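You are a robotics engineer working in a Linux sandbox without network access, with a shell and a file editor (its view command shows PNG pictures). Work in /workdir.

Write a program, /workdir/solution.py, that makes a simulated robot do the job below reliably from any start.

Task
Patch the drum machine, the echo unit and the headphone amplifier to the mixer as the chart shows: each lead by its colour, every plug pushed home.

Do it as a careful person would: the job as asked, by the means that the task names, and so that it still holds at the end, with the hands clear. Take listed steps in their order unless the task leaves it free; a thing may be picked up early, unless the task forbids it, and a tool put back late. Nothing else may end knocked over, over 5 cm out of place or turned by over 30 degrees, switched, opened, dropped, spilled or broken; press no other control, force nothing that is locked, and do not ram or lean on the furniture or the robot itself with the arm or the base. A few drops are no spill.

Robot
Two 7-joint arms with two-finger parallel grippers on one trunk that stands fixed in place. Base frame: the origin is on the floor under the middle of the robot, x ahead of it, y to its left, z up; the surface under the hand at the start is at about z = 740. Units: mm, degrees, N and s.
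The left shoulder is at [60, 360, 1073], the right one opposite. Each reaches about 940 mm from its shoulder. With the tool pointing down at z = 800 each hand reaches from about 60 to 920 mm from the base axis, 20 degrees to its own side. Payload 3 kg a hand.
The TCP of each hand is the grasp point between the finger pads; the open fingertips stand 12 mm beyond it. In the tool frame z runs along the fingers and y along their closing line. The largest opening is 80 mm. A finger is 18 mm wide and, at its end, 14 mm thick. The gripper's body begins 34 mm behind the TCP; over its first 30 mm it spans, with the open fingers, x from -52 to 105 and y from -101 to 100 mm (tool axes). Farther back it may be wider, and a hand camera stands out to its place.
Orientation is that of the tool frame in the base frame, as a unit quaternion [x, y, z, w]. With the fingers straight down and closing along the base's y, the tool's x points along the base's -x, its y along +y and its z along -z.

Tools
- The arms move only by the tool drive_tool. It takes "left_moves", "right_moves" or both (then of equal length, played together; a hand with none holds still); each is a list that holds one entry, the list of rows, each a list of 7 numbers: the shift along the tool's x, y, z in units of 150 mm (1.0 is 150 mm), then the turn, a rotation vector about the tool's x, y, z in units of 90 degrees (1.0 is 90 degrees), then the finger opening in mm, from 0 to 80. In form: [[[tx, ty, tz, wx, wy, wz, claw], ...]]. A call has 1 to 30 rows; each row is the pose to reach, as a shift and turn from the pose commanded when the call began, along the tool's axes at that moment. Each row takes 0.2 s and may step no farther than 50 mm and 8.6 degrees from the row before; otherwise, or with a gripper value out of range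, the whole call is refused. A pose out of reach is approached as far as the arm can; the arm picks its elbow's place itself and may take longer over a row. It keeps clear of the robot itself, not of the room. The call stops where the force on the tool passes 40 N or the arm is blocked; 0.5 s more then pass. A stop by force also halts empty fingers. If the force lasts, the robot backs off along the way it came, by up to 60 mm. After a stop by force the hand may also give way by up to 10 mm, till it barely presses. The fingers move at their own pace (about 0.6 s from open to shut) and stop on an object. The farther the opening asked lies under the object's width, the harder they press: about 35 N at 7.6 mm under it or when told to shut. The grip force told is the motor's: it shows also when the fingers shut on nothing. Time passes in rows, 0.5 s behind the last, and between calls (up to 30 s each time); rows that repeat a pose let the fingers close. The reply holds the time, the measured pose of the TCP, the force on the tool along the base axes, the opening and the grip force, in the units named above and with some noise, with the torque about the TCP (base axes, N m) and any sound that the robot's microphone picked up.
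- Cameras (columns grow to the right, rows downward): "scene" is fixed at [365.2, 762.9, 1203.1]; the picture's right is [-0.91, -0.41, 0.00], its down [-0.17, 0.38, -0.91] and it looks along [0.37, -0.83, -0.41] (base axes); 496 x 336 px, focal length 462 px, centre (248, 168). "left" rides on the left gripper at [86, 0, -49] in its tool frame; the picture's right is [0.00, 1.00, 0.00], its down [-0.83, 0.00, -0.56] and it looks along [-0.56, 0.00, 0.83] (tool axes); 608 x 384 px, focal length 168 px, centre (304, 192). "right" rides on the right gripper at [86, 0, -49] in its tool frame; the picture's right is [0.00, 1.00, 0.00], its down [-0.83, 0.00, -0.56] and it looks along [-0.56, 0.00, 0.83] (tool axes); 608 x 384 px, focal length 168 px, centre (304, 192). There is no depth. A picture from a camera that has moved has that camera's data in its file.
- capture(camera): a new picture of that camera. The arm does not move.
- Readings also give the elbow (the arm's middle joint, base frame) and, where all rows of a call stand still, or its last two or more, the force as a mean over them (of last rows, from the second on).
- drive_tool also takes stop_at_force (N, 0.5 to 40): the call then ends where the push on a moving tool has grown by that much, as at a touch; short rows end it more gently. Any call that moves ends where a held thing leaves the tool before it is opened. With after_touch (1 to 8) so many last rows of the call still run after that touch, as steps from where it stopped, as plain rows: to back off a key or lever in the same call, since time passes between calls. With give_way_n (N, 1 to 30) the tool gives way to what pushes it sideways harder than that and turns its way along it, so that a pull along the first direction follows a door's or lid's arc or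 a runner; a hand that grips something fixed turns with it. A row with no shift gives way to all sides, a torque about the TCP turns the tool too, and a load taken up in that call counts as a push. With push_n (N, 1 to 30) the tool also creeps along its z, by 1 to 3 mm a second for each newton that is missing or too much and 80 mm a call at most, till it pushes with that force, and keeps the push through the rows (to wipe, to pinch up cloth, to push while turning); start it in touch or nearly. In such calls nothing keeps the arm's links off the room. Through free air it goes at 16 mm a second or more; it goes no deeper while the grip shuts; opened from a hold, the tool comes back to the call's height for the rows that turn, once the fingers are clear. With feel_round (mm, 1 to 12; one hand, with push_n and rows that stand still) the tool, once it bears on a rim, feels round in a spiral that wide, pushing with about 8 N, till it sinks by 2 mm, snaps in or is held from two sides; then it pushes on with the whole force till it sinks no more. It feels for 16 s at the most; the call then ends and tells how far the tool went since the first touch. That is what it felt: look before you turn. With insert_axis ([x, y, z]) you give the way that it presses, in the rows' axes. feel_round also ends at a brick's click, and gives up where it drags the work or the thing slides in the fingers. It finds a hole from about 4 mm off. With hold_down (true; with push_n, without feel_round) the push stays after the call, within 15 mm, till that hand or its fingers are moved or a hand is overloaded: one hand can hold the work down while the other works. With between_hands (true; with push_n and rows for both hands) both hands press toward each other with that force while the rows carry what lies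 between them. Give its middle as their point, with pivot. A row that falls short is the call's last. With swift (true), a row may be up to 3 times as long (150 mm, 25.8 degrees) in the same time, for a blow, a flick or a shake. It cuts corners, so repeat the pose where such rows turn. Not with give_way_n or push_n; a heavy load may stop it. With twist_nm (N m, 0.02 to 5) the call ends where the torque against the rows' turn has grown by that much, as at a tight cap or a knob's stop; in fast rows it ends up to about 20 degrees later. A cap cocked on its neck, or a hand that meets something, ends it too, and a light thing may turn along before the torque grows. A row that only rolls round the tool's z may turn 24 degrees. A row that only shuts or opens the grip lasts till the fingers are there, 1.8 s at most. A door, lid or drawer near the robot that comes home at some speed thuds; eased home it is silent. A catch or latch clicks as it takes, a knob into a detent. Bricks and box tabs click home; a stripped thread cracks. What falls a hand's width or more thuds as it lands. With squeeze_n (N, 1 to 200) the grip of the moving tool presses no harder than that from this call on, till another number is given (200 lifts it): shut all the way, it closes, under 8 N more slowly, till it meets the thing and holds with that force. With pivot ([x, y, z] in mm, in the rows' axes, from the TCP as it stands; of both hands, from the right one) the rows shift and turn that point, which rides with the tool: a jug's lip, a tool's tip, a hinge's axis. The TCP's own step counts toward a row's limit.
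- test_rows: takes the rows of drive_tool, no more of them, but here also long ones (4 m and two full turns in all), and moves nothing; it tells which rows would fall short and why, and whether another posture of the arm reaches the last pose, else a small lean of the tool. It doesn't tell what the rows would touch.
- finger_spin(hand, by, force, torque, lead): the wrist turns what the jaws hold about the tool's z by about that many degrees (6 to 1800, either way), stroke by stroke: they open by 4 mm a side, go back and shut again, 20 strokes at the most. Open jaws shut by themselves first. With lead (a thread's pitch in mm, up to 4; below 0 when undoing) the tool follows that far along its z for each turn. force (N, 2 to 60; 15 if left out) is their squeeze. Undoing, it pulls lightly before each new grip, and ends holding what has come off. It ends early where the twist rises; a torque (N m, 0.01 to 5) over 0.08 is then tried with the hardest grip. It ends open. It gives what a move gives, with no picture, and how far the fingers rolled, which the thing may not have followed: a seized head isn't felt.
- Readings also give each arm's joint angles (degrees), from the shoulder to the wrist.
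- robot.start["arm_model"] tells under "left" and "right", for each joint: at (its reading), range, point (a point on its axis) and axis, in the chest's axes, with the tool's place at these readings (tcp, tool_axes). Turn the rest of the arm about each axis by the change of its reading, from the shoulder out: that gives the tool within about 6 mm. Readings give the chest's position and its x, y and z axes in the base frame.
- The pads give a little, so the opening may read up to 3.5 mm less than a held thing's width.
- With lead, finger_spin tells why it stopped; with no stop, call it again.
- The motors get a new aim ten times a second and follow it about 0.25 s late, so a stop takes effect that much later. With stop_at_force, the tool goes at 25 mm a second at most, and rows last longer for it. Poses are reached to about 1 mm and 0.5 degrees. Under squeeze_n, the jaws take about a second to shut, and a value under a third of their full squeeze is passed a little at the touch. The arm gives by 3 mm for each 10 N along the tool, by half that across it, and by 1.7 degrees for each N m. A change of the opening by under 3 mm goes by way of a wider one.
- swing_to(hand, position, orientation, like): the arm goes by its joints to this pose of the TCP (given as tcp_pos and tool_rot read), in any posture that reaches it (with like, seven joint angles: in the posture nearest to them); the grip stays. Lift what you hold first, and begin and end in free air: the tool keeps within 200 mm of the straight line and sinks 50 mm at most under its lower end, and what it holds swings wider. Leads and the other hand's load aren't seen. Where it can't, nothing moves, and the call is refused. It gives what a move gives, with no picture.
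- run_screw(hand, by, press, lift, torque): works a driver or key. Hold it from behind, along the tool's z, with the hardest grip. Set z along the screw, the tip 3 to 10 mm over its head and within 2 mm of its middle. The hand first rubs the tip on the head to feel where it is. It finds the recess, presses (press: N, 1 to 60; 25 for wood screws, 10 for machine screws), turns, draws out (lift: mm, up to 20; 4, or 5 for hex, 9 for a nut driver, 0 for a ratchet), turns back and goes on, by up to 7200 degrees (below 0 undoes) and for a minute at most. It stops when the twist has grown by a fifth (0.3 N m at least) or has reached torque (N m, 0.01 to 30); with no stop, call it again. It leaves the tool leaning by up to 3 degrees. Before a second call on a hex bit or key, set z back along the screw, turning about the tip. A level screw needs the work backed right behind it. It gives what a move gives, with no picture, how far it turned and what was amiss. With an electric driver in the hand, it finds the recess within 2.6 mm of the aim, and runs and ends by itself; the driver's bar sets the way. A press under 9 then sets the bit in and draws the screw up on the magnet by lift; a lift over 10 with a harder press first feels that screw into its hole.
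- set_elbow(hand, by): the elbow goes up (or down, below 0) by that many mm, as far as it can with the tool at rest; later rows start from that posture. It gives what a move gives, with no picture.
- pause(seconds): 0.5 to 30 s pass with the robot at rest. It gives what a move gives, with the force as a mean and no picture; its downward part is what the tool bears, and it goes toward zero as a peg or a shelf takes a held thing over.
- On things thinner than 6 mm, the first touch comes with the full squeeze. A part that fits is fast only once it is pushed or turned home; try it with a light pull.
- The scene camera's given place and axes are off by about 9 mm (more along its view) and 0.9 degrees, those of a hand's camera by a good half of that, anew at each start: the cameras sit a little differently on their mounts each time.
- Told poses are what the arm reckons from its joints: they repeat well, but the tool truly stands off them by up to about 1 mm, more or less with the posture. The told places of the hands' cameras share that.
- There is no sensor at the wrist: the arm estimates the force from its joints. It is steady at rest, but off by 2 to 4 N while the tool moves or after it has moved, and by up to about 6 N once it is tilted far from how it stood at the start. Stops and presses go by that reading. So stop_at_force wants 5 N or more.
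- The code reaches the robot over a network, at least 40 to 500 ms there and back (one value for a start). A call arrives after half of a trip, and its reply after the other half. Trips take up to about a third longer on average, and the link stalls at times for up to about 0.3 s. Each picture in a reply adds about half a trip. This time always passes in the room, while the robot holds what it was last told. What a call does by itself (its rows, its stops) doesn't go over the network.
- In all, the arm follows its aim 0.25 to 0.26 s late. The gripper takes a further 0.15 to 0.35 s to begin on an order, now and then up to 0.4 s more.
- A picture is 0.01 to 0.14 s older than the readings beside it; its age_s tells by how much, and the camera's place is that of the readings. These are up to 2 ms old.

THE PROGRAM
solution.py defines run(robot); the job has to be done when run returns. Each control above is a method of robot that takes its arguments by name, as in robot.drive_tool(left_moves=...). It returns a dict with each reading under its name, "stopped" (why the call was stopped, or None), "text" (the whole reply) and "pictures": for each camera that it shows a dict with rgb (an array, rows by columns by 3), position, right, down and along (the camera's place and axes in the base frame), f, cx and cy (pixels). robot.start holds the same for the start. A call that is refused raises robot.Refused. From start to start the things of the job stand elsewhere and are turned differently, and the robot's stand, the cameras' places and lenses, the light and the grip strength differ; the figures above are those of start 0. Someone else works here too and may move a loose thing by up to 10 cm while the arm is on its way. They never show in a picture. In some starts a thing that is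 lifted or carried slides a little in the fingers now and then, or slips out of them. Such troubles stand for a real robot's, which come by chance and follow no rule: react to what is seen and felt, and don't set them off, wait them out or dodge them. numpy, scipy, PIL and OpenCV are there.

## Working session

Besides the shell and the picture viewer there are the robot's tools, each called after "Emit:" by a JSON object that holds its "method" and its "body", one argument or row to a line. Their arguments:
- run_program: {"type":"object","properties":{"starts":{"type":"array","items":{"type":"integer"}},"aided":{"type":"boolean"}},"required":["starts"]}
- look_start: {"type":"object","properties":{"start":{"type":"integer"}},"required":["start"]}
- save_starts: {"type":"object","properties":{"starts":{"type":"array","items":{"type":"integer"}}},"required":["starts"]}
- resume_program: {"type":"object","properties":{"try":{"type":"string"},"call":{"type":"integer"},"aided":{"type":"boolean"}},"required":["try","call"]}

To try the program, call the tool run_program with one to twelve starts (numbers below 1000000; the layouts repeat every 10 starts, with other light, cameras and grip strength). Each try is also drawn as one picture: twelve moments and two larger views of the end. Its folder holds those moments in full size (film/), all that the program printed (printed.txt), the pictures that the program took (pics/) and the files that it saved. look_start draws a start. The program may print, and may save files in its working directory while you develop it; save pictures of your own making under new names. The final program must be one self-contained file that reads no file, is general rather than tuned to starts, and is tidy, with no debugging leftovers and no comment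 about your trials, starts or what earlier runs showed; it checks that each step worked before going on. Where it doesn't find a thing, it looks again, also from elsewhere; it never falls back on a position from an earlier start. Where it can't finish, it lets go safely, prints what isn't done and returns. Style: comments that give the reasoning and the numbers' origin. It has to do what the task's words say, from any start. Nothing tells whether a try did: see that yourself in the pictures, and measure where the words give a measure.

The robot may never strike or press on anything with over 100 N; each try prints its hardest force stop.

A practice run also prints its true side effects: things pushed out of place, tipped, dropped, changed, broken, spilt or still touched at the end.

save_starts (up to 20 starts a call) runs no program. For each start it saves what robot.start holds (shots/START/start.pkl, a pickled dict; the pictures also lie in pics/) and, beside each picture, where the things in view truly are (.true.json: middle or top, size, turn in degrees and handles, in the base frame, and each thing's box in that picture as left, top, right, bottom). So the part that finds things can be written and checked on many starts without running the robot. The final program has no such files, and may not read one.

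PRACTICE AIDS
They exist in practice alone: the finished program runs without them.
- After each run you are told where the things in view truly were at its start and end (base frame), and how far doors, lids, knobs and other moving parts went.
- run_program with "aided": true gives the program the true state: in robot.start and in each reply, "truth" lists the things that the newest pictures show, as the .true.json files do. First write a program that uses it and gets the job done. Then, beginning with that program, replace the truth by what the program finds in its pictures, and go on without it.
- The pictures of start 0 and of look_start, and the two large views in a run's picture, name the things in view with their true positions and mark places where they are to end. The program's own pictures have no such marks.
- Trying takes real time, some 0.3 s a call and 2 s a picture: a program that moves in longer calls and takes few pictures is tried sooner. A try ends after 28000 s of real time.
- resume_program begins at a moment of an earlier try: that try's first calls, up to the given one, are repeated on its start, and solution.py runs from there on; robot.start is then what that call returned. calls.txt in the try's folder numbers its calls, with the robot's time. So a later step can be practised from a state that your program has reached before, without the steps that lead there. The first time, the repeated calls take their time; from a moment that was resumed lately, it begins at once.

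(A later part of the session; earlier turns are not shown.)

```bash
cd /workdir && cat src/c_leads.py src/d_room.py
```

```text
# ---------------------------------------------------------------- the leads in the pictures

# Colours as they show when the jacks' metal collars are made neutral.
LEAD_COLOURS = {
    "red": (160, 40, 36), "orange": (180, 92, 24), "yellow": (185, 155, 24), "green": (36, 112, 52),
    "blue": (44, 76, 150), "purple": (92, 48, 128), "pink": (200, 116, 148), "black": (50, 49, 48)}
ROOM_COLOURS = {
    "wood": (145, 108, 70), "mixer": (84, 90, 102), "echo unit": (30, 104, 100), "wall": (150, 154, 118)}

# A plug along its axis, from the barrel's middle toward the pin (mm).
BARREL, BARREL_RADIUS, PIN, RELIEF = 12.5, 5.9, 15.0, 10.0
LYING = DESK + 6.0


class Plug:
    def __init__(self, middle, axis, score=1.0):
        self.middle, self.axis, self.score = np.array(middle, float), unit(axis), score

    def at(self, along):
        return self.middle + np.multiply.outer(along, self.axis)


def hue(rgb):
    """Colour without brightness; the offset keeps the grain of dark pixels down."""
    logs = np.log(np.asarray(rgb, np.float32) + 12.0)
    return logs - logs.mean(-1, keepdims=True)


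def pixel_rays(view):
    if "rays" not in view.cache:
        rows, columns = view.rgb.shape[:2]
        view.cache["rays"] = view.ray(grid(np.arange(rows), np.arange(columns))[..., ::-1]).astype(np.float32)
    return view.cache["rays"]


def sight_range(view, boxes):
    """For each pixel, how far it can see before the view's own hand or a box is in the way."""
    if "range" not in view.cache:
        far = np.full(view.rgb.shape[:2], 2000.0, np.float32)
        for box in boxes.values():
            rays, eye = pixel_rays(view) @ turn(UP, box.yaw).astype(np.float32), box.local(view.eye)
            with np.errstate(divide="ignore", invalid="ignore"):
                planes = [(np.float32(b - eye)) / rays for b in ([*-box.half - 1, -60], [*box.half + 1, 1])]
            enter, leave = np.minimum(*planes).max(-1), np.maximum(*planes).min(-1)
            far = np.where((enter < leave) & (enter > 0), np.minimum(far, enter), far)
        gap = view.opening / 2
        parts = [grid([-24, 24], [-108, 108], [-33, -45])]
        for s in (-1, 1):
            parts.append(grid([-11, 11], [s * (gap - 1), s * (gap + 16)], [-12, 14]))
            parts.append(np.concatenate([grid([-12, 12], [s * (gap + 2), s * (gap + 18)], [-10]),
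                                         grid([-14, 14], [s * (gap + 8), s * (gap + 30)], [-38])]))
        for part in parts:
            outline = view.project(view.tcp + part.reshape(-1, 3) @ view.tool.T)
            cv2.fillConvexPoly(far, cv2.convexHull(outline.round().astype(np.int32)), 0.0)
        far[[0, 1, -2, -1]] = far[:, [0, 1, -2, -1]] = 0
        view.cache["range"] = far
    return view.cache["range"]


def ramp(value, zero, one):
    return np.clip((value - zero) / (one - zero), 0, 1)


def colour_maps(view):
    """For each lead, a picture of the share of each pixel that it covers."""
    if "colours" not in view.cache:
        rgb = cv2.GaussianBlur(view.rgb / view.white, (0, 0), 0.6) + 1
        hues = hue(rgb)
        fits = {n: np.exp(-((hues - hue(c)) ** 2).sum(-1) / (2 * 0.13 ** 2))
                for n, c in {**LEAD_COLOURS, **ROOM_COLOURS}.items()}
        total = sum(fits.values()) + 1e-3
        woody = (fits["wood"] > 0.35).astype(np.float32)
        wood = np.array(ROOM_COLOURS["wood"], np.float32)
        if woody.sum() > 2000:
            wood = unit(np.median(rgb[woody > 0], 0)) * np.linalg.norm(wood)
        # Light and exposure vary, so brightness is judged against the wood close by.
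        wood_near = cv2.blur(woody, (35, 35))
        relative = rgb * (wood_near[..., None] + 1e-3) / (cv2.blur(rgb * woody[..., None], (35, 35)) + 1e-3 * wood)
        red, blue = relative[..., 0], relative[..., 2]
        dim = ramp(red, 1.05, 0.9)
        maps = {}
        for name, colour in LEAD_COLOURS.items():
            # On the desk a pixel is a blend of lead and wood, each in unknown shade, and lies in their plane.
            parts = rgb @ np.linalg.pinv(np.array([colour, wood])).astype(np.float32)
            share = parts[..., 0] / np.maximum(parts.sum(-1), 1e-3)
            astray = rgb @ unit(np.cross(colour, wood)) / (np.linalg.norm(rgb, axis=-1) + 30)
            blend = ramp(share, 0.08, 0.9) * ramp(share, 1.9, 1.5)
            # Some blends share a hue: purple with pink, blue with black, orange with shaded wood. Brightness differs.
            if name == "black":
                blend = ramp(red, 0.88, 0.45) * ramp(share, -0.25, 0.35) * ramp(blue, 1.7, 1.4)
            elif name in ("orange", "yellow"):
                blend *= np.maximum(ramp(red, 0.8, 1.0), ramp(share, 0.6, 0.9))
            elif name == "pink":
                blend *= ramp(red, 0.8, 0.95)
            elif name != "red":
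                blend *= dim * (ramp(blue, 0.95, 1.2) if name == "blue" else 1)
            blend *= ramp(np.abs(astray) - 0.05 * np.clip(share, 0, 1), 0.04, 0.01)
            elsewhere = 0 if name == "black" else fits[name] / total
            maps[name] = np.where(wood_near > 0.2, blend, elsewhere).astype(np.float32)
        view.cache["colours"] = maps
    return view.cache["colours"]


def range_for(view, boxes, colour):
    """As sight_range, but black does not show against the casings at all."""
    far = sight_range(view, boxes)
    return np.where(far < 1999, 0, far).astype(np.float32) if colour == "black" else far


def seen_in(views, boxes, colour, images, points):
    """The images' values at points of the room, one row for each view; NaN where it cannot see."""
    rows = []
    for view, image in zip(views, images):
        clear = view.sample(range_for(view, boxes, colour), points) > np.linalg.norm(points - view.eye, axis=-1) - 2
        rows.append(np.where(clear, view.sample(image, points), np.nan))
    return np.array(rows)


def agreed(rows, doubt=0.5):
    """The mean over the views that see a point, drawn toward zero where they are few."""
    return np.nansum(rows, 0) / (np.isfinite(rows).sum(0) + doubt)


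def plug_outline(eye, rays, middle, axis):
    """How far (mm) each ray passes outside a plug's coloured parts, and where along the plug."""
    cos = rays @ axis
    sin = np.sqrt(np.maximum(1 - cos ** 2, 0.01))
    across = np.abs(np.cross(axis, rays) @ (middle - eye)) / sin
    along = (cos * (rays @ (middle - eye)) - axis @ (middle - eye)) / sin ** 2
    outside = []
    for start, end, radius in ((-BARREL, BARREL, BARREL_RADIUS), (-BARREL - RELIEF, 0, 3.2), (-45, 0, 2.0)):
        cap = np.sqrt(np.maximum(radius ** 2 - across ** 2, 0)) * np.abs(cos)
        outside.append(np.maximum(across - radius, np.maximum(start - along, along - end) * sin - cap))
    return np.min(outside, 0), along


def fit_plug(views, boxes, colour, plug, lying=False):
    """Lay a plug's outline over the colour in all views. Its score is 1 for a full match."""
    for _ in range(2):
        patches = []
        for view in views:
            distance = np.linalg.norm(plug.middle - view.eye)
            if distance > 420 or not view.sees(plug.middle):
                continue
            u, v = view.project(plug.middle).round().astype(int)
            half, step = int(50 * view.f / distance) + 4, 1 + int(110 / distance)
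            window = np.s_[max(v - half, 0):v + half:step, max(u - half, 0):u + half:step]
            rays = pixel_rays(view)[window].reshape(-1, 3)
            outside, along = plug_outline(view.eye, rays, plug.middle, plug.axis)
            near = (outside < 6) & (along > -34)
            near |= plug_outline(view.eye, rays, plug.at(BARREL), plug.axis)[0] < 2
            use = near & (range_for(view, boxes, colour)[window].ravel() > distance - 8)
            if (use & (outside < 0)).sum() > 0.5 * (near & (outside < 0)).sum() + 4:
                shown = colour_maps(view)[colour][window].ravel()[use]
                patches.append((view.eye, rays[use], shown, 0.6 * distance / view.f))
        if len(patches) < 2:
            return Plug(plug.middle, plug.axis, 0.0)
        side = unit(np.cross(UP, plug.axis) + [1e-3, 0, 0])

        def pose(x, old=plug, side=side):
            if lying:
                return np.array([*old.middle[:2] + x[:2], LYING]), heading(bearing(old.axis) + 3 * x[2])
            return old.middle + x[:3], unit(old.axis + (x[3] * side + x[4] * np.cross(old.axis, side)) / 20)

        def drawn(x, patches=patches):
            return np.concatenate([0.5 - 0.5 * np.tanh(plug_outline(eye, rays, *pose(x))[0] / (2 * blur))
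                                   for eye, rays, _, blur in patches])

        shown = np.concatenate([patch[2] for patch in patches])
        x = least_squares(lambda x: np.append(drawn(x) - shown, 0.03 * x), np.zeros(3 if lying else 5),
                          max_nfev=12, xtol=1e-2, ftol=1e-3).x
        plug = Plug(*pose(x), 1 - ((drawn(x) - shown) ** 2).sum() / (drawn(x) ** 2).sum())
    return plug


def guess_plug(views, boxes, colour, near, lying):
    """The plug's rough pose, by trying a few marks of its shape in many places and directions."""
    step, half = 1.5, 48
    corner = near - half
    room = corner + step * grid(*[np.arange(2 * half / step + 1)] * 3)
    if lying:
        corner[2], room = LYING, room[:, :, :1] * [1, 1, 0] + LYING * UP
    shown = agreed(seen_in(views, boxes, colour, [colour_maps(v)[colour] for v in views], room))
    # along, across, weight: the colour fills the barrel, runs on as the cable, and ends at the pin.
    marks = np.array([(a, b, 1.0) for a in (-10, -3, 3, 10) for b in (-3.5, 3.5)]
                     + [(a, 0, 1.5) for a in (-17, -24, -31)] + [(a, b, -1.0) for a in (19, 25) for b in (-3, 3)]
                     + [(a, b, -0.7) for a in (-8, 0, 8) for b in (-10, 10)]
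                     + [(a, b, -0.7) for a in (-19, -27) for b in (-7, 7)])
    tilts = np.radians([0] if lying else [0, -25, 25, -50, 50, -75])
    axes = np.array([heading(a) * np.cos(t) + UP * np.sin(t) for t in tilts for a in range(0, 360, 10)])
    spots = marks[:, :1] * axes[:, None] + marks[:, 1:2] * unit(np.cross(UP, axes))[:, None]
    shifts = np.arange(-10, 11, 2.5)
    middles = near + grid(shifts, shifts, [LYING - near[2]] if lying else shifts[::2]).reshape(-1, 3)
    cells = ((middles[:, None, None] + spots - corner) / step).round().astype(int)
    merit = shown[tuple(np.moveaxis(cells, -1, 0))] @ marks[:, 2] - 0.8 * np.abs(axes[:, 2])
    i, j = np.unravel_index(merit.argmax(), merit.shape)
    return Plug(middles[i], axes[j])


def find_plugs(views, boxes, colour, low, high, most=3):
    """The plugs of a colour in the room between the corners low and high, best first."""
    # A barrel shows as a patch three times as thick as the cable.
    thick = [cv2.distanceTransform((colour_maps(v)[colour] > 0.45).astype(np.uint8), cv2.DIST_L2, 3) / v.f
             for v in views]
    points = grid(*[np.arange(a, b + 1, step) for a, b, step in zip(low, high, (3.0, 3.0, 5.0))]).reshape(-1, 3)
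    radii = seen_in(views, boxes, colour, thick, points) * [np.linalg.norm(points - v.eye, axis=1) for v in views]
    merit = agreed(ramp(radii, 2.5, 6.0) * ramp(radii, 16, 11), 1.0)
    plugs = []
    for _ in range(most):
        if merit.max() < 0.15:
            break
        near = points[merit.argmax()]
        plug = fit_plug(views, boxes, colour, guess_plug(views, boxes, colour, near, False))
        if near[2] < LYING + 18:
            # Height and tilt show less well than the rest, and most plugs lie flat on the desk.
            flat = fit_plug(views, boxes, colour, guess_plug(views, boxes, colour, near, True), True)
            if flat.score > plug.score - 0.025 or plug.middle[2] < LYING - 1:
                plug = flat
        merit[np.linalg.norm(points - near, axis=1) < 30] = 0
        if plug.score > 0.6 and all(np.linalg.norm(plug.middle - p.middle) > 20 for p in plugs):
            plugs.append(plug)
    return sorted(plugs, key=lambda p: -p.score)


# ---------------------------------------------------------------- the chart and the desk's edge

class Chart:
    """The sheet on its stand: the middle of its lower edge, and its turn."""
    SIZE, LEAN = (420.0, 310.0), 27.0

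    def __init__(self, foot, yaw):
        self.foot, self.yaw = np.array(foot, float), yaw

    def distance(self, points):
        """From the wedge of sheet and stand; below 0 inside it."""
        q = (np.asarray(points, float) - self.foot) @ turn(UP, self.yaw)
        tilted = q @ turn([0, 1, 0], self.LEAN)
        d = np.stack([-tilted[..., 0], np.abs(q[..., 1]) - self.SIZE[0] / 2, tilted[..., 2] - self.SIZE[1]], -1)
        return np.linalg.norm(np.maximum(d, 0), axis=-1) + np.minimum(d.max(-1), 0)


def find_chart(views, boxes):
    """The sheet's lower edge is where the wood ends in all views of the desk's level."""
    xs, ys = np.arange(800.0, 1100, 2), np.arange(-500.0, 500, 2)
    papers = []
    for view in views:
        rgb = view.rgb / view.white
        paper = ramp(np.linalg.norm(hue(rgb), axis=-1), 0.25, 0.15) * ramp(view.grey, 60, 90)
        papers.append(cv2.morphologyEx(paper.astype(np.float32), cv2.MORPH_CLOSE, np.ones((5, 5))))
    paper = agreed(seen_in(views, boxes, None, papers, grid(xs, ys, [DESK + 2])[:, :, 0]), 0.2)
    best = (0.0, None)
    half = int(Chart.SIZE[0] / 4)
    for yaw in np.arange(-25.0, 25.1, 1.0):
        shear = -np.tan(np.radians(yaw))
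        square = ndimage.affine_transform(paper, [[1, shear], [0, 1]], offset=(-shear * len(ys) / 2, 0), order=1)
        edge = ndimage.correlate1d(square, [-1, -1, -1, 1, 1, 1], axis=0) / 3
        merit = ndimage.uniform_filter1d(edge, int(2 * half * np.cos(np.radians(yaw))), axis=1)
        i, j = np.unravel_index(merit.argmax(), merit.shape)
        if merit[i, j] > best[0]:
            best = (merit[i, j], Chart([xs[i] - 1 + shear * ys[j], ys[j], DESK], yaw))
    return best[1] if best[0] > 0.3 else None


def find_desk_edge(views, boxes):
    """The x of the desk's front edge: the step in brightness that lies at the same place in all views."""
    front = min(box.middle[0] for box in boxes.values()) - BOX_DEPTH / 2
    xs = np.arange(front - 120, front + 30)
    points = grid(xs, np.arange(-450.0, 450, 10), [DESK])[:, :, 0]
    rows = seen_in(views, boxes, None, [np.log(v.grey + 10) for v in views], points)
    steps = np.clip(rows[:, 4:] - rows[:, :-4], -0.4, 0.4)
    return xs[2 + agreed(np.moveaxis(steps, 1, 2).reshape(-1, len(xs) - 4), 20).argmax()]


class Room:
    """What the hands have to keep clear of."""

    def __init__(self, boxes, chart, edge):
        self.boxes, self.chart, self.edge = boxes, chart, edge
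        self.plugged = {}  # (box, label): colour

    def jack(self, key):
        return self.boxes[key[0]].jack(key[1])

    def back(self):
        """The x of the hindmost corner of any box."""
        return max(box.corners()[:, 0].max() for box in self.boxes.values())

    def clearance(self, points):
        """From the chart, the casings, their knobs and the plugs that stand in them."""
        gaps = [self.chart.distance(points)]
        for box in self.boxes.values():
            # Knobs and keys stand 14 mm high on the front third of each panel.
            knobs = np.linalg.norm(np.maximum(np.abs(box.local(points) - [-45, 0, 0]) - [23, box.half[1], 15], 0), axis=-1)
            gaps += [box.distance(points), knobs]
        for key in self.plugged:
            d = points - self.jack(key)
            gaps.append(np.linalg.norm(d - np.clip(d[..., 2:], 0, 2 * BARREL + RELIEF) * UP, axis=-1) - BARREL_RADIUS)
        return np.min(gaps, 0)

    def track(self, box, views):
        """A box is loose: put it where its open jacks show now. It stays unless another pose explains more of them."""
        labels = [label for label in box.panel["jacks"] if (box.name, label) not in self.plugged]
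        holes = [centre_jack(view, hole, 3.0) for view in views
                 for hole in find_jacks(view, box.middle[2], box.middle, (170, 230))
                 if panel_name(view, hole, hole - heading(box.yaw)) == box.name]
        holes = np.array([hole for hole in holes if hole is not None]).reshape(-1, 3)

        def explained(pose):
            gaps = {label: np.linalg.norm(holes - pose.jack(label), axis=1) for label in labels}
            return {label: holes[gap.argmin()] for label, gap in gaps.items() if (gap < 6).any()}

        poses = [box] + [Box(box.name, hole - turn(UP, yaw) @ [*box.panel["jacks"][label], 0], yaw)
                         for hole in holes for label in labels for yaw in box.yaw + np.arange(-30, 31, 6)]
        best = max(poses, key=lambda pose: len(explained(pose)) - np.linalg.norm(pose.middle - box.middle) / 200
                   - abs(pose.yaw - box.yaw) / 100)
        if len(explained(best)) > 1:
            best = fit_box(box.name, explained(best))
        box.middle, box.yaw = best.middle, best.yaw
```

```bash
cd /workdir && cat src/e_arms.py src/f_grasp.py
```

```text
# ---------------------------------------------------------------- the arms

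def shoulder(hand):
    return np.array([60.0, 360.0 * SIDE[hand], 1073.0])


def forearm(hand, tcp, axes):
    """The wrist's middle, and the direction from there to the elbow when that is on top.

    From the arm model: the last axis starts 207 mm behind the TCP and 88 mm beside the wrist,
    and the two links are 327 and 393 mm long.
    """
    along = axes[:, 2]
    home = shoulder(hand) - (tcp - 207 * along)
    wrist = tcp - 207 * along + 88 * unit(home - along * (home @ along))
    reach, home = np.linalg.norm(shoulder(hand) - wrist), unit(shoulder(hand) - wrist)
    bend = np.arccos(np.clip((reach ** 2 + 393 ** 2 - 327 ** 2) / (2 * 393 * reach), -1, 1))
    return wrist, home * np.cos(bend) + unit(UP - home * home[2]) * np.sin(bend)


def posture(hand, tcp, axes):
    """The wrist's distance from the shoulder (719 at most) and the last joint's angle (-209 to 119)."""
    wrist, to_elbow = forearm(hand, tcp, axes)
    joint = SIDE[hand] * np.degrees(np.arctan2(to_elbow @ axes[:, 1], to_elbow @ axes[:, 0]))
    return np.linalg.norm(shoulder(hand) - wrist), (joint + 225) % 360 - 225


def in_reach(hand, tcp, axes):
    reach, joint = posture(hand, tcp, axes)
    return reach < 713 and -194 < joint < 104


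def within_reach(hand, tcp, axes):
    """A pose on the way, drawn toward the shoulder and turned off the last joint's stops as far as need be."""
    tcp = np.array(tcp, float)
    for _ in range(200):
        reach, joint = posture(hand, tcp, axes)
        if reach < 712:
            break
        tcp += 4 * unit((shoulder(hand) - tcp) * [1, 1, 0])
    return tcp, axes @ turn(UP, SIDE[hand] * (joint - np.clip(joint, -200, 110)))


def lean_and_yaw(hand, axes, joint):
    """Tool axes as a lean (rotation vector) from straight down, after a yaw that counts turns as the last joint does."""
    lean = unit(np.cross(-UP, axes[:, 2])) * np.arccos(np.clip(-axes[2, 2], -1, 1))
    yaw = bearing(-Rotation.from_rotvec(-lean).apply(axes[:, 0]))
    return np.append(np.degrees(lean), yaw + 360 * np.round((SIDE[hand] * joint - yaw) / 360))


def between(start, end, step):
    """Poses on a straight line from start to end, each given as (place, lean and yaw); a row may turn 8.6 degrees."""
    shift, change = end[0] - start[0], end[1] - start[1]
    count = int(np.ceil(max(np.linalg.norm(shift) / step, np.linalg.norm(change) / 7.5, 1e-6)))
    poses = []
    for k in np.arange(1, count + 1) / count:
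        now = start[1] + k * change
        poses.append((start[0] + k * shift, Rotation.from_rotvec(now[:3], degrees=True).as_matrix() @ tool(now[3])))
    return poses


def finger_points(opening):
    return np.concatenate([grid([-9, 0, 9], s * (opening / 2 + np.array(ys)), [z]).reshape(-1, 3)
                           for s in (-1, 1) for ys, z in (([0, 7, 14], 12), ([0, 16], -4), ([8, 24], -20))])


# The hand's outline in its own axes: palm, the block opposite the camera, the camera, the wrist.
BODY_POINTS = np.concatenate([
    grid([-20, 20], np.linspace(-101, 101, 15), [-35, -60, -90]).reshape(-1, 3),
    grid([-52, -36], [-22, 0, 22], [-43, -80]).reshape(-1, 3),
    [(x, y, z) for y in (-14, 14) for x, z in ((96, -51), (110, -71), (75, -62), (50, -80))],
    [55 * heading(a) - z * UP for a in range(0, 360, 30) for z in (115, 160, 210)]])


def arm_gap(room, hand, tcp, axes, opening):
    """How far hand and forearm stay from the room. The fingers' place is known 2 mm better than the rest."""
    body, fingers = (tcp + points @ axes.T for points in (BODY_POINTS, finger_points(opening)))
    wrist, to_elbow = forearm(hand, tcp, axes)
    # The forearm is a row of balls 120 mm thick. Its end is wider, and dips when the wrist bends sideways.
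    balls = wrist + np.multiply.outer([0, 50, 100, 160], to_elbow)
    radius = 60 + 35 * abs(unit(np.cross(to_elbow, axes[:, 2]))[2])
    return min(room.clearance(body).min(), body[:, 2].min() - DESK, room.clearance(fingers).min() + 2,
               room.clearance(balls).min() - radius)


class Arms:
    """The robot's two arms and hand cameras."""

    def __init__(self, robot):
        self.robot, self.told = robot, dict(robot.start)
        self.opening = dict.fromkeys(HANDS, 80.0)
        self.mounts = dict.fromkeys(HANDS, np.zeros(6))
        self.whites = dict.fromkeys(HANDS, np.ones(3, np.float32))

    def call(self, control, **arguments):
        try:
            reply = getattr(self.robot, control)(**arguments)
        except self.robot.Refused as refusal:
            raise Trouble(f"{control} was refused: {refusal}") from None
        self.told.update(reply)
        return reply

    def pose(self, hand):
        return np.array(self.told[hand + "_tcp_pos"]), Rotation.from_quat(self.told[hand + "_tool_rot"]).as_matrix()

    def joints(self, hand):
        return self.told[hand + "_joint angles"]

    def width(self, hand):
        return self.told[hand + "_grip_width"]

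    def look(self, hand):
        picture = self.call("capture", camera=hand)["pictures"][hand]
        view = View(picture, hand, *self.pose(hand), self.width(hand), self.mounts[hand])
        view.white = self.whites[hand]
        return view

    def rows(self, hand, poses):
        tcp, axes = self.pose(hand)
        return [[[*map(float, (p - tcp) @ axes / 150),
                  *map(float, Rotation.from_matrix(axes.T @ r).as_rotvec(degrees=True) / 90), self.opening[hand]]
                 for p, r in poses]]

    def drive(self, paths, **options):
        """One call that takes each hand through its poses."""
        count = max(map(len, paths.values()))
        moves = {hand + "_moves": self.rows(hand, poses + poses[-1:] * (count - len(poses)))
                 for hand, poses in paths.items()}
        return self.call("drive_tool", **moves, **options)

    def path(self, hand, corners, step):
        tcp, axes = self.pose(hand)
        stops = [(tcp, lean_and_yaw(hand, axes, self.joints(hand)[6]))]
        stops += [(p, lean_and_yaw(hand, r, posture(hand, p, r)[1])) for p, r in corners]
        return [pose for a, b in zip(stops, stops[1:]) for pose in between(a, b, step)]

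    def misses(self, hand, tcp, axes):
        """Whether the tool is more than 10 mm or 8 degrees from that pose."""
        here, now = self.pose(hand)
        return np.linalg.norm(here - tcp) > 10 or np.trace(now.T @ axes) < 2.98

    def follow(self, corners, step=36.0):
        """Take each hand through its list of corner poses; raises Trouble if it is stopped or falls short."""
        paths = {hand: self.path(hand, poses, step) for hand, poses in corners.items()}
        # Up to 22 rows keep a call's whole turn under 180 degrees.
        for first in range(0, max(map(len, paths.values())), 22):
            part = {hand: poses[first:first + 22] for hand, poses in paths.items() if poses[first:]}
            stopped = self.drive(part)["stopped"]
            for hand, poses in part.items():
                # Rows count from the commanded pose, which a push leaves some way from the measured one.
                if not stopped and self.misses(hand, *poses[-1]):
                    stopped = self.drive({hand: self.path(hand, poses[-1:], step)[:22]})["stopped"]
                if stopped or self.misses(hand, *poses[-1]):
                    raise Trouble(stopped or f"the {hand} hand fell short of {poses[-1][0].round()}")

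    def move(self, hand, tcp, axes=None, step=36.0):
        self.follow({hand: [(np.asarray(tcp, float), self.pose(hand)[1] if axes is None else axes)]}, step)

    def settle(self, hand, tcp, axes, within=0.5):
        """Friction in the joints leaves the tool up to a millimetre or two off; nudge it to the place."""
        for _ in range(4):
            if np.linalg.norm(self.pose(hand)[0] - tcp) > within:
                self.move(hand, tcp, axes)

    def swing(self, hand, tcp, axes, like):
        self.call("swing_to", hand=hand, position=list(map(float, tcp)), like=like,
                  orientation=list(map(float, Rotation.from_matrix(axes).as_quat())))

    def feel(self, hand, shift, force, step=2.0):
        """Shift slowly, up to a touch of that force. The stop comes 0.25 s late: at 10 mm/s, some 8 N later."""
        tcp, axes = self.pose(hand)
        count = int(np.clip(np.ceil(np.linalg.norm(shift) / step), 1, 30))
        return self.drive({hand: [(tcp + shift * (k + 1) / count, axes) for k in range(count)]}, stop_at_force=force)

    def grip(self, hand, opening):
        """Set the fingers, and tell how wide they stay."""
        self.opening[hand] = float(opening)
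        for _ in range(3):
            if not self.drive({hand: [self.pose(hand)] * 3})["stopped"]:
                break
        return self.width(hand)


# ---------------------------------------------------------------- choosing a grasp

class Grasp:
    """A pose of the hand about a plug. held is the plug in the tool's axes once the fingers have shut."""

    def __init__(self, plug, yaw, pitch, roll, spare):
        self.plug, self.axes = plug, tool(bearing(plug.axis) + yaw, pitch, roll)
        self.opening = 22.0 + 30 * abs(np.sin(np.radians(yaw)))
        # The pads go as deep over the barrel as the desk allows, with some to spare.
        self.tcp = plug.middle - 3.0 * self.axes[:, 2]
        self.tcp[2] = max(self.tcp[2], DESK + spare - (finger_points(self.opening) @ self.axes[2]).min())
        across = self.axes[:, 1] * [1, 1, 0]
        self.tcp += across * (self.axes[:, 1] @ (plug.middle - self.tcp)) / (across @ across)
        # The plug turns into line with the closing fingers; they stay 2 mm behind the barrel's face.
        line = np.cross(self.axes[:, 1], unit(np.cross(plug.axis, across)))
        axis = unit(line @ self.axes) * np.sign(line @ plug.axis)
        tips = np.array([[-9.0, 0, 12], [9, 0, 12]])
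        ahead = ((tips - (plug.middle - self.tcp) @ self.axes) @ axis).max()
        self.tcp -= self.axes @ axis * max(ahead - BARREL + 2, 0)
        self.held = Plug((plug.middle - self.tcp) @ self.axes * [1, 0, 1], axis)
        # How far the pads reach past the barrel's axis.
        self.bite = ((tips - self.held.middle) @ [-axis[2], 0, axis[0]] * np.sign(axis[0])).max()


def choose_grasp(room, hand, plug, clutter=None, spare=1.5):
    """The least awkward grasp that is in reach and clear of the room, with its cost; or None."""
    tilt = np.degrees(np.arcsin(-plug.axis[2]))
    options = []
    for turned, twist, lean, roll in itertools.product(
            (0, 180), (0, 8, -8, 16, -16, 24, -24), range(-40, 41, 10), (0, 4, -4, 8, -8)):
        # The hand leans back over the cable by at most 45 degrees, or the cable meets the palm. With the
        # camera over the pin it has to lean, to leave room for the second hand.
        back, least = tilt + lean, 12 if turned else -5
        if least <= back <= 45:
            cost = (twist / 12) ** 2 + ((back - least - 8) / 22) ** 2 + (lean / 40) ** 2 + (roll / 5) ** 2 + turned / 150
            options.append((cost, turned + twist, lean if turned else -lean, roll))
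    best = None
    for cost, yaw, pitch, roll in sorted(options):
        if best and cost > best[0]:
            break
        grasp = Grasp(plug, yaw, pitch, roll, spare)
        if grasp.bite < min(2.5, 5.6 - spare) or not in_reach(hand, grasp.tcp, grasp.axes):
            continue
        gap = arm_gap(room, hand, grasp.tcp, grasp.axes, grasp.opening)
        if gap > 4:
            cost += max(12 - gap, 0) / 4 + (6 * clutter(grasp.tcp, grasp.axes, grasp.opening) if clutter else 0)
            if not best or cost < best[0]:
                best = (cost, grasp)
    return best


def clutter_measure(views, boxes, colour):
    """A measure, 0 to 1, of how much of other leads lies where the fingers come down and close."""
    others = [np.max([m for name, m in colour_maps(v).items() if name != colour], 0) for v in views]
    corner, step = np.array([500.0, -800.0, DESK + 4]), 2.0
    points = corner + step * grid(np.arange(250), np.arange(800), [0])[:, :, 0]
    leads = ramp(agreed(seen_in(views, boxes, None, others, points)), 0.3, 0.8)

    def measure(tcp, axes, opening, width=9.0):
        ys = np.arange(9, opening / 2 + 16, 2)
        spots = tcp + grid(np.linspace(-width, width, 5), np.append(ys, -ys), [12]).reshape(-1, 3) @ axes.T
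        found = np.sort(ndimage.map_coordinates(leads, ((spots - corner) / step)[:, :2].T, order=1))
        return found[-len(found) // 6:].mean()
    return measure


def crowded(views, boxes, colour, plug):
    """Whether close views show another lead where the fingers close. The plug's own shadow passes for black."""
    for other in set(LEAD_COLOURS) - {colour}:
        outs = np.arange(11.5 if other == "black" else 8.5, 24, 2)
        spots = plug.at(np.linspace(-9, 9, 4))[:, None] + np.multiply.outer([*outs, *-outs], unit(np.cross(UP, plug.axis)))
        spots[..., 2] = DESK + 3
        shown = agreed(seen_in(views, boxes, None, [colour_maps(v)[other] for v in views], spots), 0.01)
        if np.sort(shown, 0)[-2:].mean(0).max() > 0.5:
            return True
    return False


def choose_landing(room, hand, jack, clutter):
    """A place within a lead's length of the jack where a plug is easily taken up again."""
    options, directions = [], SIDE[hand] * np.array([70, 40, 50, 60, 80, 90, 100])
    for direction in directions:
        # A plugged lead's free end comes to lie some 205 mm from the jack, give or take 25.
        plug = Plug([*(jack + 205 * heading(direction))[:2], LYING], heading(direction))
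        plans = [choose_grasp(room, hand, Plug(plug.at(along), plug.axis)) for along in (0, -30)]
        if plans[0] and plug.middle[0] > room.edge + 70:
            cost = plans[0][0] + (plans[1][0] if plans[1] else 6) / 2
            cost += 5 * clutter(plug.middle, tool(direction), 60, 25)
            options.append((cost + max(45 - room.clearance(plug.middle), 0) / 15, direction))
    return jack + 205 * heading(min(options)[1] if options else directions[0])


def finger_pose(tips, axes, height):
    """The pose with the shut fingertips over a place, and their lowest corner at that height."""
    tcp = tips - 12 * axes[:, 2]
    return np.array([*tcp[:2], height - (finger_points(0) @ axes[2]).min()]), axes


def choose_stroke(room, hand, plugs):
    """A sideways stroke of the shut fingers that brings a plug to where it can be gripped, as a list of poses."""
    def stroke(point, push, way, height):
        # The fingers slant no more than they must to reach, with the camera on their upper side.
        for yaw in bearing(push) + np.array([0, 180]):
            poses = []
            for tips in point + np.multiply.outer(np.linspace(-19, way - 19, 4), push):
                slants = (finger_pose(tips, tool(yaw, pitch), height) for pitch in range(0, 43, 6))
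                poses += itertools.islice((pose for pose in slants if in_reach(hand, *pose)
                                           and arm_gap(room, hand, pose[0] + 5 * UP, pose[1], 0) > 4), 1)
            if len(poses) == 4:
                return poses
        return None

    def at_barrel(angles, along):
        for way, angle, plug in itertools.product((25, 50, 75, 100), angles, plugs):
            push = heading(bearing(plug.axis) + angle)
            found = stroke(plug.at(along), push, way + 10, plug.middle[2] - 4)
            if found and choose_grasp(room, hand, Plug(plug.middle + (way - 8) * push, plug.axis)):
                return found
        return None

    def at_cable():
        # The plug follows its cable. That is thin, so the fingertips brush the desk.
        for along, way, plug in itertools.product((-50, -80, -115, -150), (110, 80, 50), plugs):
            push = unit(np.cross(UP, plug.axis))
            push *= np.sign(push[0] * (room.back() + 70 - plug.middle[0]))
            found = stroke(plug.at(along) - 5 * push, push, way, DESK - 3)
            if found:
                return found
        return None

    return at_barrel((90, -90), -4) or at_cable() or at_barrel((135, -135, 180), 22)
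```

```bash
cd /workdir && sed -n 1,270p src/g_job.py
```

```text
# ---------------------------------------------------------------- the job

# The chart, back row of jacks first: the hand leans over the front row to reach it.
PATCH = {
    "yellow": (("drum machine", "HAT"), ("mixer", "CH 3")),
    "red": (("drum machine", "KICK"), ("mixer", "CH 1")),
    "green": (("drum machine", "TOM"), ("mixer", "CH 4")),
    "orange": (("drum machine", "SNARE"), ("mixer", "CH 2")),
    "blue": (("echo unit", "IN"), ("mixer", "SEND")),
    "purple": (("echo unit", "OUT"), ("mixer", "RETURN")),
    "pink": (("headphone amp", "LEFT"), ("mixer", "LEFT")),
    "black": (("headphone amp", "RIGHT"), ("mixer", "RIGHT")),
}

# Poses (x, y, z, yaw, pitch, roll) for the left and the right hand that show the desk from many sides.
SURVEY = [
    ((680, 260, 900, 0, 15, 0), (680, -240, 900, 0, 15, 0)),
    ((690, 90, 900, 0, 15, 0), (690, -420, 900, 0, 15, 0)),
    ((790, 240, 900, 0, 0, 0), (790, -260, 900, 0, 0, 0)),
    ((720, 150, 880, -80, 10, 0), (720, -330, 880, 80, 10, 0)),
    ((700, 230, 920, 60, 10, -15), (700, -300, 920, -60, 10, 15)),
    ((640, 150, 860, 0, -15, 0), (640, -300, 860, 0, -15, 0)),
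    ((740, 30, 930, 0, 0, 0), (740, -450, 930, 0, 0, 0)),
    ((740, 350, 930, 0, 0, 0), (740, -130, 930, 0, 0, 0)),
]
CRUISE = DESK + 240.0  # over the loops of plugged leads
LEAN = 22.0            # of the hand as it plugs in: the cable passes the palm, the camera clears the knobs
HOLD = 20.0            # from the barrel's face back to the TCP: the fingertips end 5.5 mm over the panel
TIP_UP = 12.0          # of a plug that is handed over
LEAD = 338.0           # from barrel to barrel


def on_barrel(width):
    """The pads give a little: the 12 mm barrel reads 11, a pin or a cable 2.5."""
    return 9.3 < width < 12.8


class Job:
    def __init__(self, robot):
        self.arms = Arms(robot)
        self.room = None
        self.landings = {}                                    # colour: where its free end was put down
        self.missed = {colour: [] for colour in PATCH}        # colour: places where a grasp has failed
        self.offsets = dict.fromkeys(HANDS, np.zeros(3))      # hand: TCP from the hole when the pin is in it

    # ------------------------------------------------------------ getting about

    def route(self, hand, tcp, axes, height=CRUISE):
        """Up, across and down."""
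        here, now = self.arms.pose(hand)
        corners = [within_reach(hand, [*here[:2], max(here[2], height)], now),
                   within_reach(hand, [*tcp[:2], max(tcp[2], height)], axes)]
        return corners + [(np.array(tcp, float), axes)]

    def travel(self, hand, tcp, axes, height=CRUISE):
        self.arms.follow({hand: self.route(hand, tcp, axes, height)})

    def park(self, *hands):
        """Out to the side. The elbow creeps round from move to move, and is put back on top here."""
        places = {hand: np.array([690.0, 520 * SIDE[hand], 1030.0]) for hand in hands}
        self.arms.follow({hand: self.route(hand, places[hand], tool(0)) for hand in hands})
        for hand in hands:
            if abs(self.arms.joints(hand)[2]) > 10:
                self.arms.swing(hand, places[hand], tool(0), like=[-14, 20, 0, 105, 0, 55, -14])

    # ------------------------------------------------------------ looking

    def survey(self, shift):
        views = []
        for poses in SURVEY:
            self.arms.follow({hand: [within_reach(hand, np.add(p[:3], shift), tool(*p[3:]))]
                              for hand, p in zip(HANDS, poses)})
            views += [self.arms.look(hand) for hand in HANDS]
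        boxes = find_boxes([views[2], views[1]])
        if len(boxes) < len(PANELS):
            boxes = {**find_boxes([views[i] for i in (0, 3, 12, 13, 15)]), **boxes}
        if len(boxes) < len(PANELS):
            raise Trouble("not all four boxes were found")
        self.arms.mounts, self.arms.whites, boxes = calibrate(views, boxes)
        for view in views:
            view.white = self.arms.whites[view.hand]
        chart = find_chart([views[i] for i in (2, 3, 4, 5, 12, 15)], boxes)
        if chart is None:
            raise Trouble("the chart was not found")
        self.room = Room(boxes, chart, find_desk_edge([views[i] for i in (0, 1, 2, 3, 10, 11)], boxes))

    def scan(self, hand, places):
        """Look down at the desk from these places of the TCP."""
        views = []
        self.arms.opening[hand] = 80.0
        for place in places:
            self.travel(hand, *within_reach(hand, place, tool(0)), place[2] if views else CRUISE)
            views.append(self.arms.look(hand))
        return views

    def loose_plugs(self, views, colour, low, high):
        """Without the plugs that are in, and without dark things beyond the desk or a lead's length."""
        room = self.room
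        anchors = [room.jack(key) for key in PATCH[colour] if key in room.plugged]
        return [p for p in find_plugs(views, room.boxes, colour, low, high)
                if room.chart.distance(p.middle) > 3 and p.middle[0] > room.edge + 10
                and all(np.linalg.norm(p.middle - anchor) < LEAD - 30 for anchor in anchors)
                and all(np.linalg.norm(p.middle - room.jack(key) - BARREL * UP) > 22 for key in room.plugged)]

    def search(self, hand, colour, jack, wide):
        """The loose plugs of a colour and the views that show them: first where the lead is likely to lie."""
        side, edge = SIDE[hand], self.room.edge
        if self.landings.get(colour) is not None:
            x, y, _ = self.landings[colour]
            places = [(x + 35, y + side * out, DESK + 195) for out in (65, -35)]
        else:
            places = [(790, jack[1] + side * out, DESK + 180) for out in (270, 160, 30, -110)]
        views, ys = self.scan(hand, places), [place[1] for place in places]
        plugs = self.loose_plugs(views, colour, (edge, min(ys) - 130, LYING), (980, max(ys) + 130, LYING + 20))
        if wide or not plugs:
            ys = jack[1] + side * np.array([-200, -70, 60, 190, 320])
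            views += self.scan(hand, [(660, y, CRUISE) for y in ys] + [(780, y, CRUISE) for y in ys[::-2]])
            for box in self.room.boxes.values():
                self.room.track(box, [v for v in views if np.linalg.norm(v.eye - box.middle) < 300])
            plugs = self.loose_plugs(views, colour, (edge, jack[1] - 450, LYING), (980, jack[1] + 450, DESK + 100))
        if not plugs:
            raise Trouble(f"no loose {colour} plug in sight")
        return plugs, views

    # ------------------------------------------------------------ a lead under a box

    def trapping_box(self, views, colour, plugs):
        """The box that stands on this lead, its side, and how far from its back the cable goes in; or None."""
        depths = np.arange(0.0, 90)
        for box, side in itertools.product(self.room.boxes.values(), (-1, 1)):
            # One plug lies beside the box, and its cable heads for it.
            if not any(box.distance(p.middle) < 170 and side * box.local(p.middle)[1] > box.half[1]
                       and box.local(p.middle)[0] < box.half[0] and side * p.axis[1] > 0 for p in plugs):
                continue
            wall = np.array([[box.place(box.half[0] - d, side * (box.half[1] + out)) for d in depths] for out in (4, 6)])
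            wall[..., 2] = DESK + 2
            shown = agreed(seen_in(views, self.room.boxes, colour, [colour_maps(v)[colour] for v in views], wall)).mean(0)
            # Short of the foot's middle, 12 mm in, a cable slides out by itself.
            if shown.max() - np.median(shown) > 0.3 and shown.argmax() > 8:
                return box, side, depths[shown.argmax()]
        return None

    def free_lead(self, box, side, depth):
        """One hand tips the box up by a plug that is home in it, while the other sweeps the cable out behind."""
        arms, hand = self.arms, "left" if side > 0 else "right"
        helper, ahead = OTHER[hand], heading(box.yaw)
        handles = [key for key in self.room.plugged if key[0] == box.name]
        if not handles:
            raise Trouble(f"the {box.name} stands on a lead and has no plug yet to lift it by")
        jack = self.room.jack(max(handles, key=lambda key: box.panel["jacks"][key[1]][0]))
        tips = box.place(box.half[0] - depth - 38, side * (box.half[1] + 20))
        stroke = [finger_pose(tips + way * ahead, tool(box.yaw - 90 * side, -25), DESK - 3) for way in (0, depth + 56)]
        self.touch_down(hand, *stroke[0])
        axes, tcp = tool(box.yaw, -LEAN), jack + HOLD * UP
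        arms.opening[helper] = 26.0
        self.travel(helper, tcp + 40 * UP - 45 * ahead, axes)
        arms.follow({helper: [(tcp + 8 * UP - 22 * ahead, axes), (tcp, axes)]}, step=8)
        try:
            if not on_barrel(arms.grip(helper, 0)):
                raise Trouble("the standing plug was missed")
            # The box tips 9 degrees on its front feet, 12 mm in from the edge. The plug has some
            # 8 degrees of play in its jack, so the hand rolls by more to bring the far corner up too.
            feet = box.place(12 - box.half[0], 0, DESK - box.middle[2])
            tip = turn(heading(box.yaw + 90), -9)
            roll = turn(ahead, 13 * side) @ tip
            arms.move(helper, feet + tip @ (jack - feet) + roll @ (HOLD * UP), roll @ axes, step=3)
            self.mark("lifted", *HANDS)
            self.sweep(hand, stroke)
            self.mark("shifted", hand)
        finally:
            if self.holds(helper):
                arms.move(helper, tcp + 2 * UP, axes, step=3)
                arms.feel(helper, -14 * UP, 14)
        self.let_go(helper)
        self.park(helper)
        self.lift_off(hand, ahead)
        self.mark("back", hand)

    # ------------------------------------------------------------ taking a plug from the desk

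    def touch_down(self, hand, tcp, axes):
        self.arms.opening[hand] = 0.0
        self.travel(hand, *within_reach(hand, tcp - 24 * axes[:, 2], axes))
        self.arms.feel(hand, tcp - self.arms.pose(hand)[0], 6, step=1.5)

    def sweep(self, hand, poses):
        """From a touch of the desk along the poses, 1.2 mm over it: the rubber pads stick where they rub."""
        arms = self.arms
        rise = (arms.pose(hand)[0][2] - poses[0][0][2] + 1.2) * UP
        arms.move(hand, poses[0][0] + rise, poses[0][1])
        for tcp, axes in poses[1:]:
            for _ in range(4):
                if not arms.drive({hand: arms.path(hand, [(tcp + rise, axes)], 5)[:30]}, stop_at_force=12)["stopped"]:
                    break
                self.mark("rubbed", hand)
                arms.move(hand, arms.pose(hand)[0] + 1.5 * UP)
                rise += 0.8 * UP

    def lift_off(self, hand, stroke):
        tcp, axes = self.arms.pose(hand)
        self.arms.follow({hand: [within_reach(hand, tcp - 4 * unit(stroke) + up * UP, axes) for up in (10, 60)]}, step=14)

    def rake(self, hand, poses):
        self.touch_down(hand, *poses[0])
        self.sweep(hand, poses)
        self.mark("raked", hand)
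        self.lift_off(hand, poses[-1][0] - poses[0][0])

    def take(self, hand, colour, grasp, clutter):
        """Look at the plug from close by and grip its barrel; returns the plug in the tool's axes."""
        arms = self.arms
        arms.opening[hand] = grasp.opening
        self.travel(hand, *within_reach(hand, grasp.tcp - 105 * grasp.axes[:, 2], grasp.axes))
        views = [arms.look(hand)]
        arms.move(hand, *within_reach(hand, grasp.tcp - 42 * grasp.axes[:, 2], grasp.axes))
        views.append(arms.look(hand))
        low, high = grasp.plug.middle - [18, 18, 10], grasp.plug.middle + [18, 18, 10]
        plugs = self.loose_plugs(views, colour, np.maximum(low, [0, -np.inf, LYING]), high)
        if not plugs:
            raise Trouble(f"the {colour} plug is not where it seemed from afar")
        # Fingertips that stay 4.7 mm up pass over another lead's cable, and still have the barrel's flank.
        spares = (4.7, 1.5) if crowded(views, self.room.boxes, colour, plugs[0]) else (1.5,)
        plan = next(filter(None, (choose_grasp(self.room, hand, plugs[0], clutter, spare) for spare in spares)), None)
        self.mark("note", "spares", spares, plugs[0].middle, plugs[0].score, plan and plan[1].tcp)
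        if not plan:
            raise Trouble(f"the {colour} plug lies less handily than it seemed from afar")
        grasp = plan[1]
        arms.opening[hand] = grasp.opening
        arms.move(hand, *within_reach(hand, grasp.tcp - 42 * grasp.axes[:, 2], grasp.axes))
        arms.move(hand, grasp.tcp - 14 * grasp.axes[:, 2], grasp.axes, step=12)
        arms.feel(hand, grasp.tcp - arms.pose(hand)[0], 12)
        if np.linalg.norm(arms.pose(hand)[0] - grasp.tcp) > 5:
            raise Trouble(f"the fingers came down on something beside the {colour} plug")
        if len(spares) > 1:
            arms.settle(hand, grasp.tcp, grasp.axes)
        if not on_barrel(arms.grip(hand, 0)):
            self.mark("note", "width", arms.width(hand))
            arms.grip(hand, grasp.opening)
            raise Trouble(f"the fingers did not shut on the {colour} barrel alone")
        self.mark("taken", hand)
        tcp, axes = arms.pose(hand)
        arms.move(hand, tcp + 20 * UP, step=10)
        return Plug(grasp.held.middle + (grasp.tcp - tcp) @ axes * [1, 0, 1], grasp.held.axis)

    # ------------------------------------------------------------ turning it in the hand

    def regrip(self, hand, held, place):
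        """A plug from the desk lies across the fingers. The other hand holds its pin while this one
        comes again from behind. The pin is turned a quarter in between, so that each hand's closing
        centres it in one direction."""
        arms, helper, side = self.arms, OTHER[hand], SIDE[hand]
        yaw = -102 * side
        plug = Plug(place, -tool(yaw, 90 - TIP_UP)[:, 2])
        slant = np.degrees(np.arctan2(held.axis[0], held.axis[2]))
        # The helper's camera keeps to the side where the first hand's camera is not.
        if slant < 0:
            showing, holding = tool(yaw, -90 - TIP_UP - slant), tool(yaw, 90 - TIP_UP)
        else:
            showing, holding = tool(yaw + 180, 90 + TIP_UP - slant), tool(yaw + 180, TIP_UP - 90)
        turned, taking = tool(yaw, 90 - TIP_UP) @ turn(UP, -90 * side), tool(yaw + 180, 90 + TIP_UP - LEAN)
        shown = place - showing @ held.middle
        here, now = arms.pose(hand)
        # The cable stays behind the boxes until it hangs free.
        behind = self.room.back() + 45
        rise = [(max(here[0], behind), here[1], max(here[2], DESK + 120)),
                (behind, (here[1] + shown[1]) / 2, max(here[2], shown[2] - 40))]
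        arms.follow({hand: [within_reach(hand, p, now) for p in rise] + [(shown, showing)]})
        if not on_barrel(arms.width(hand)):
```

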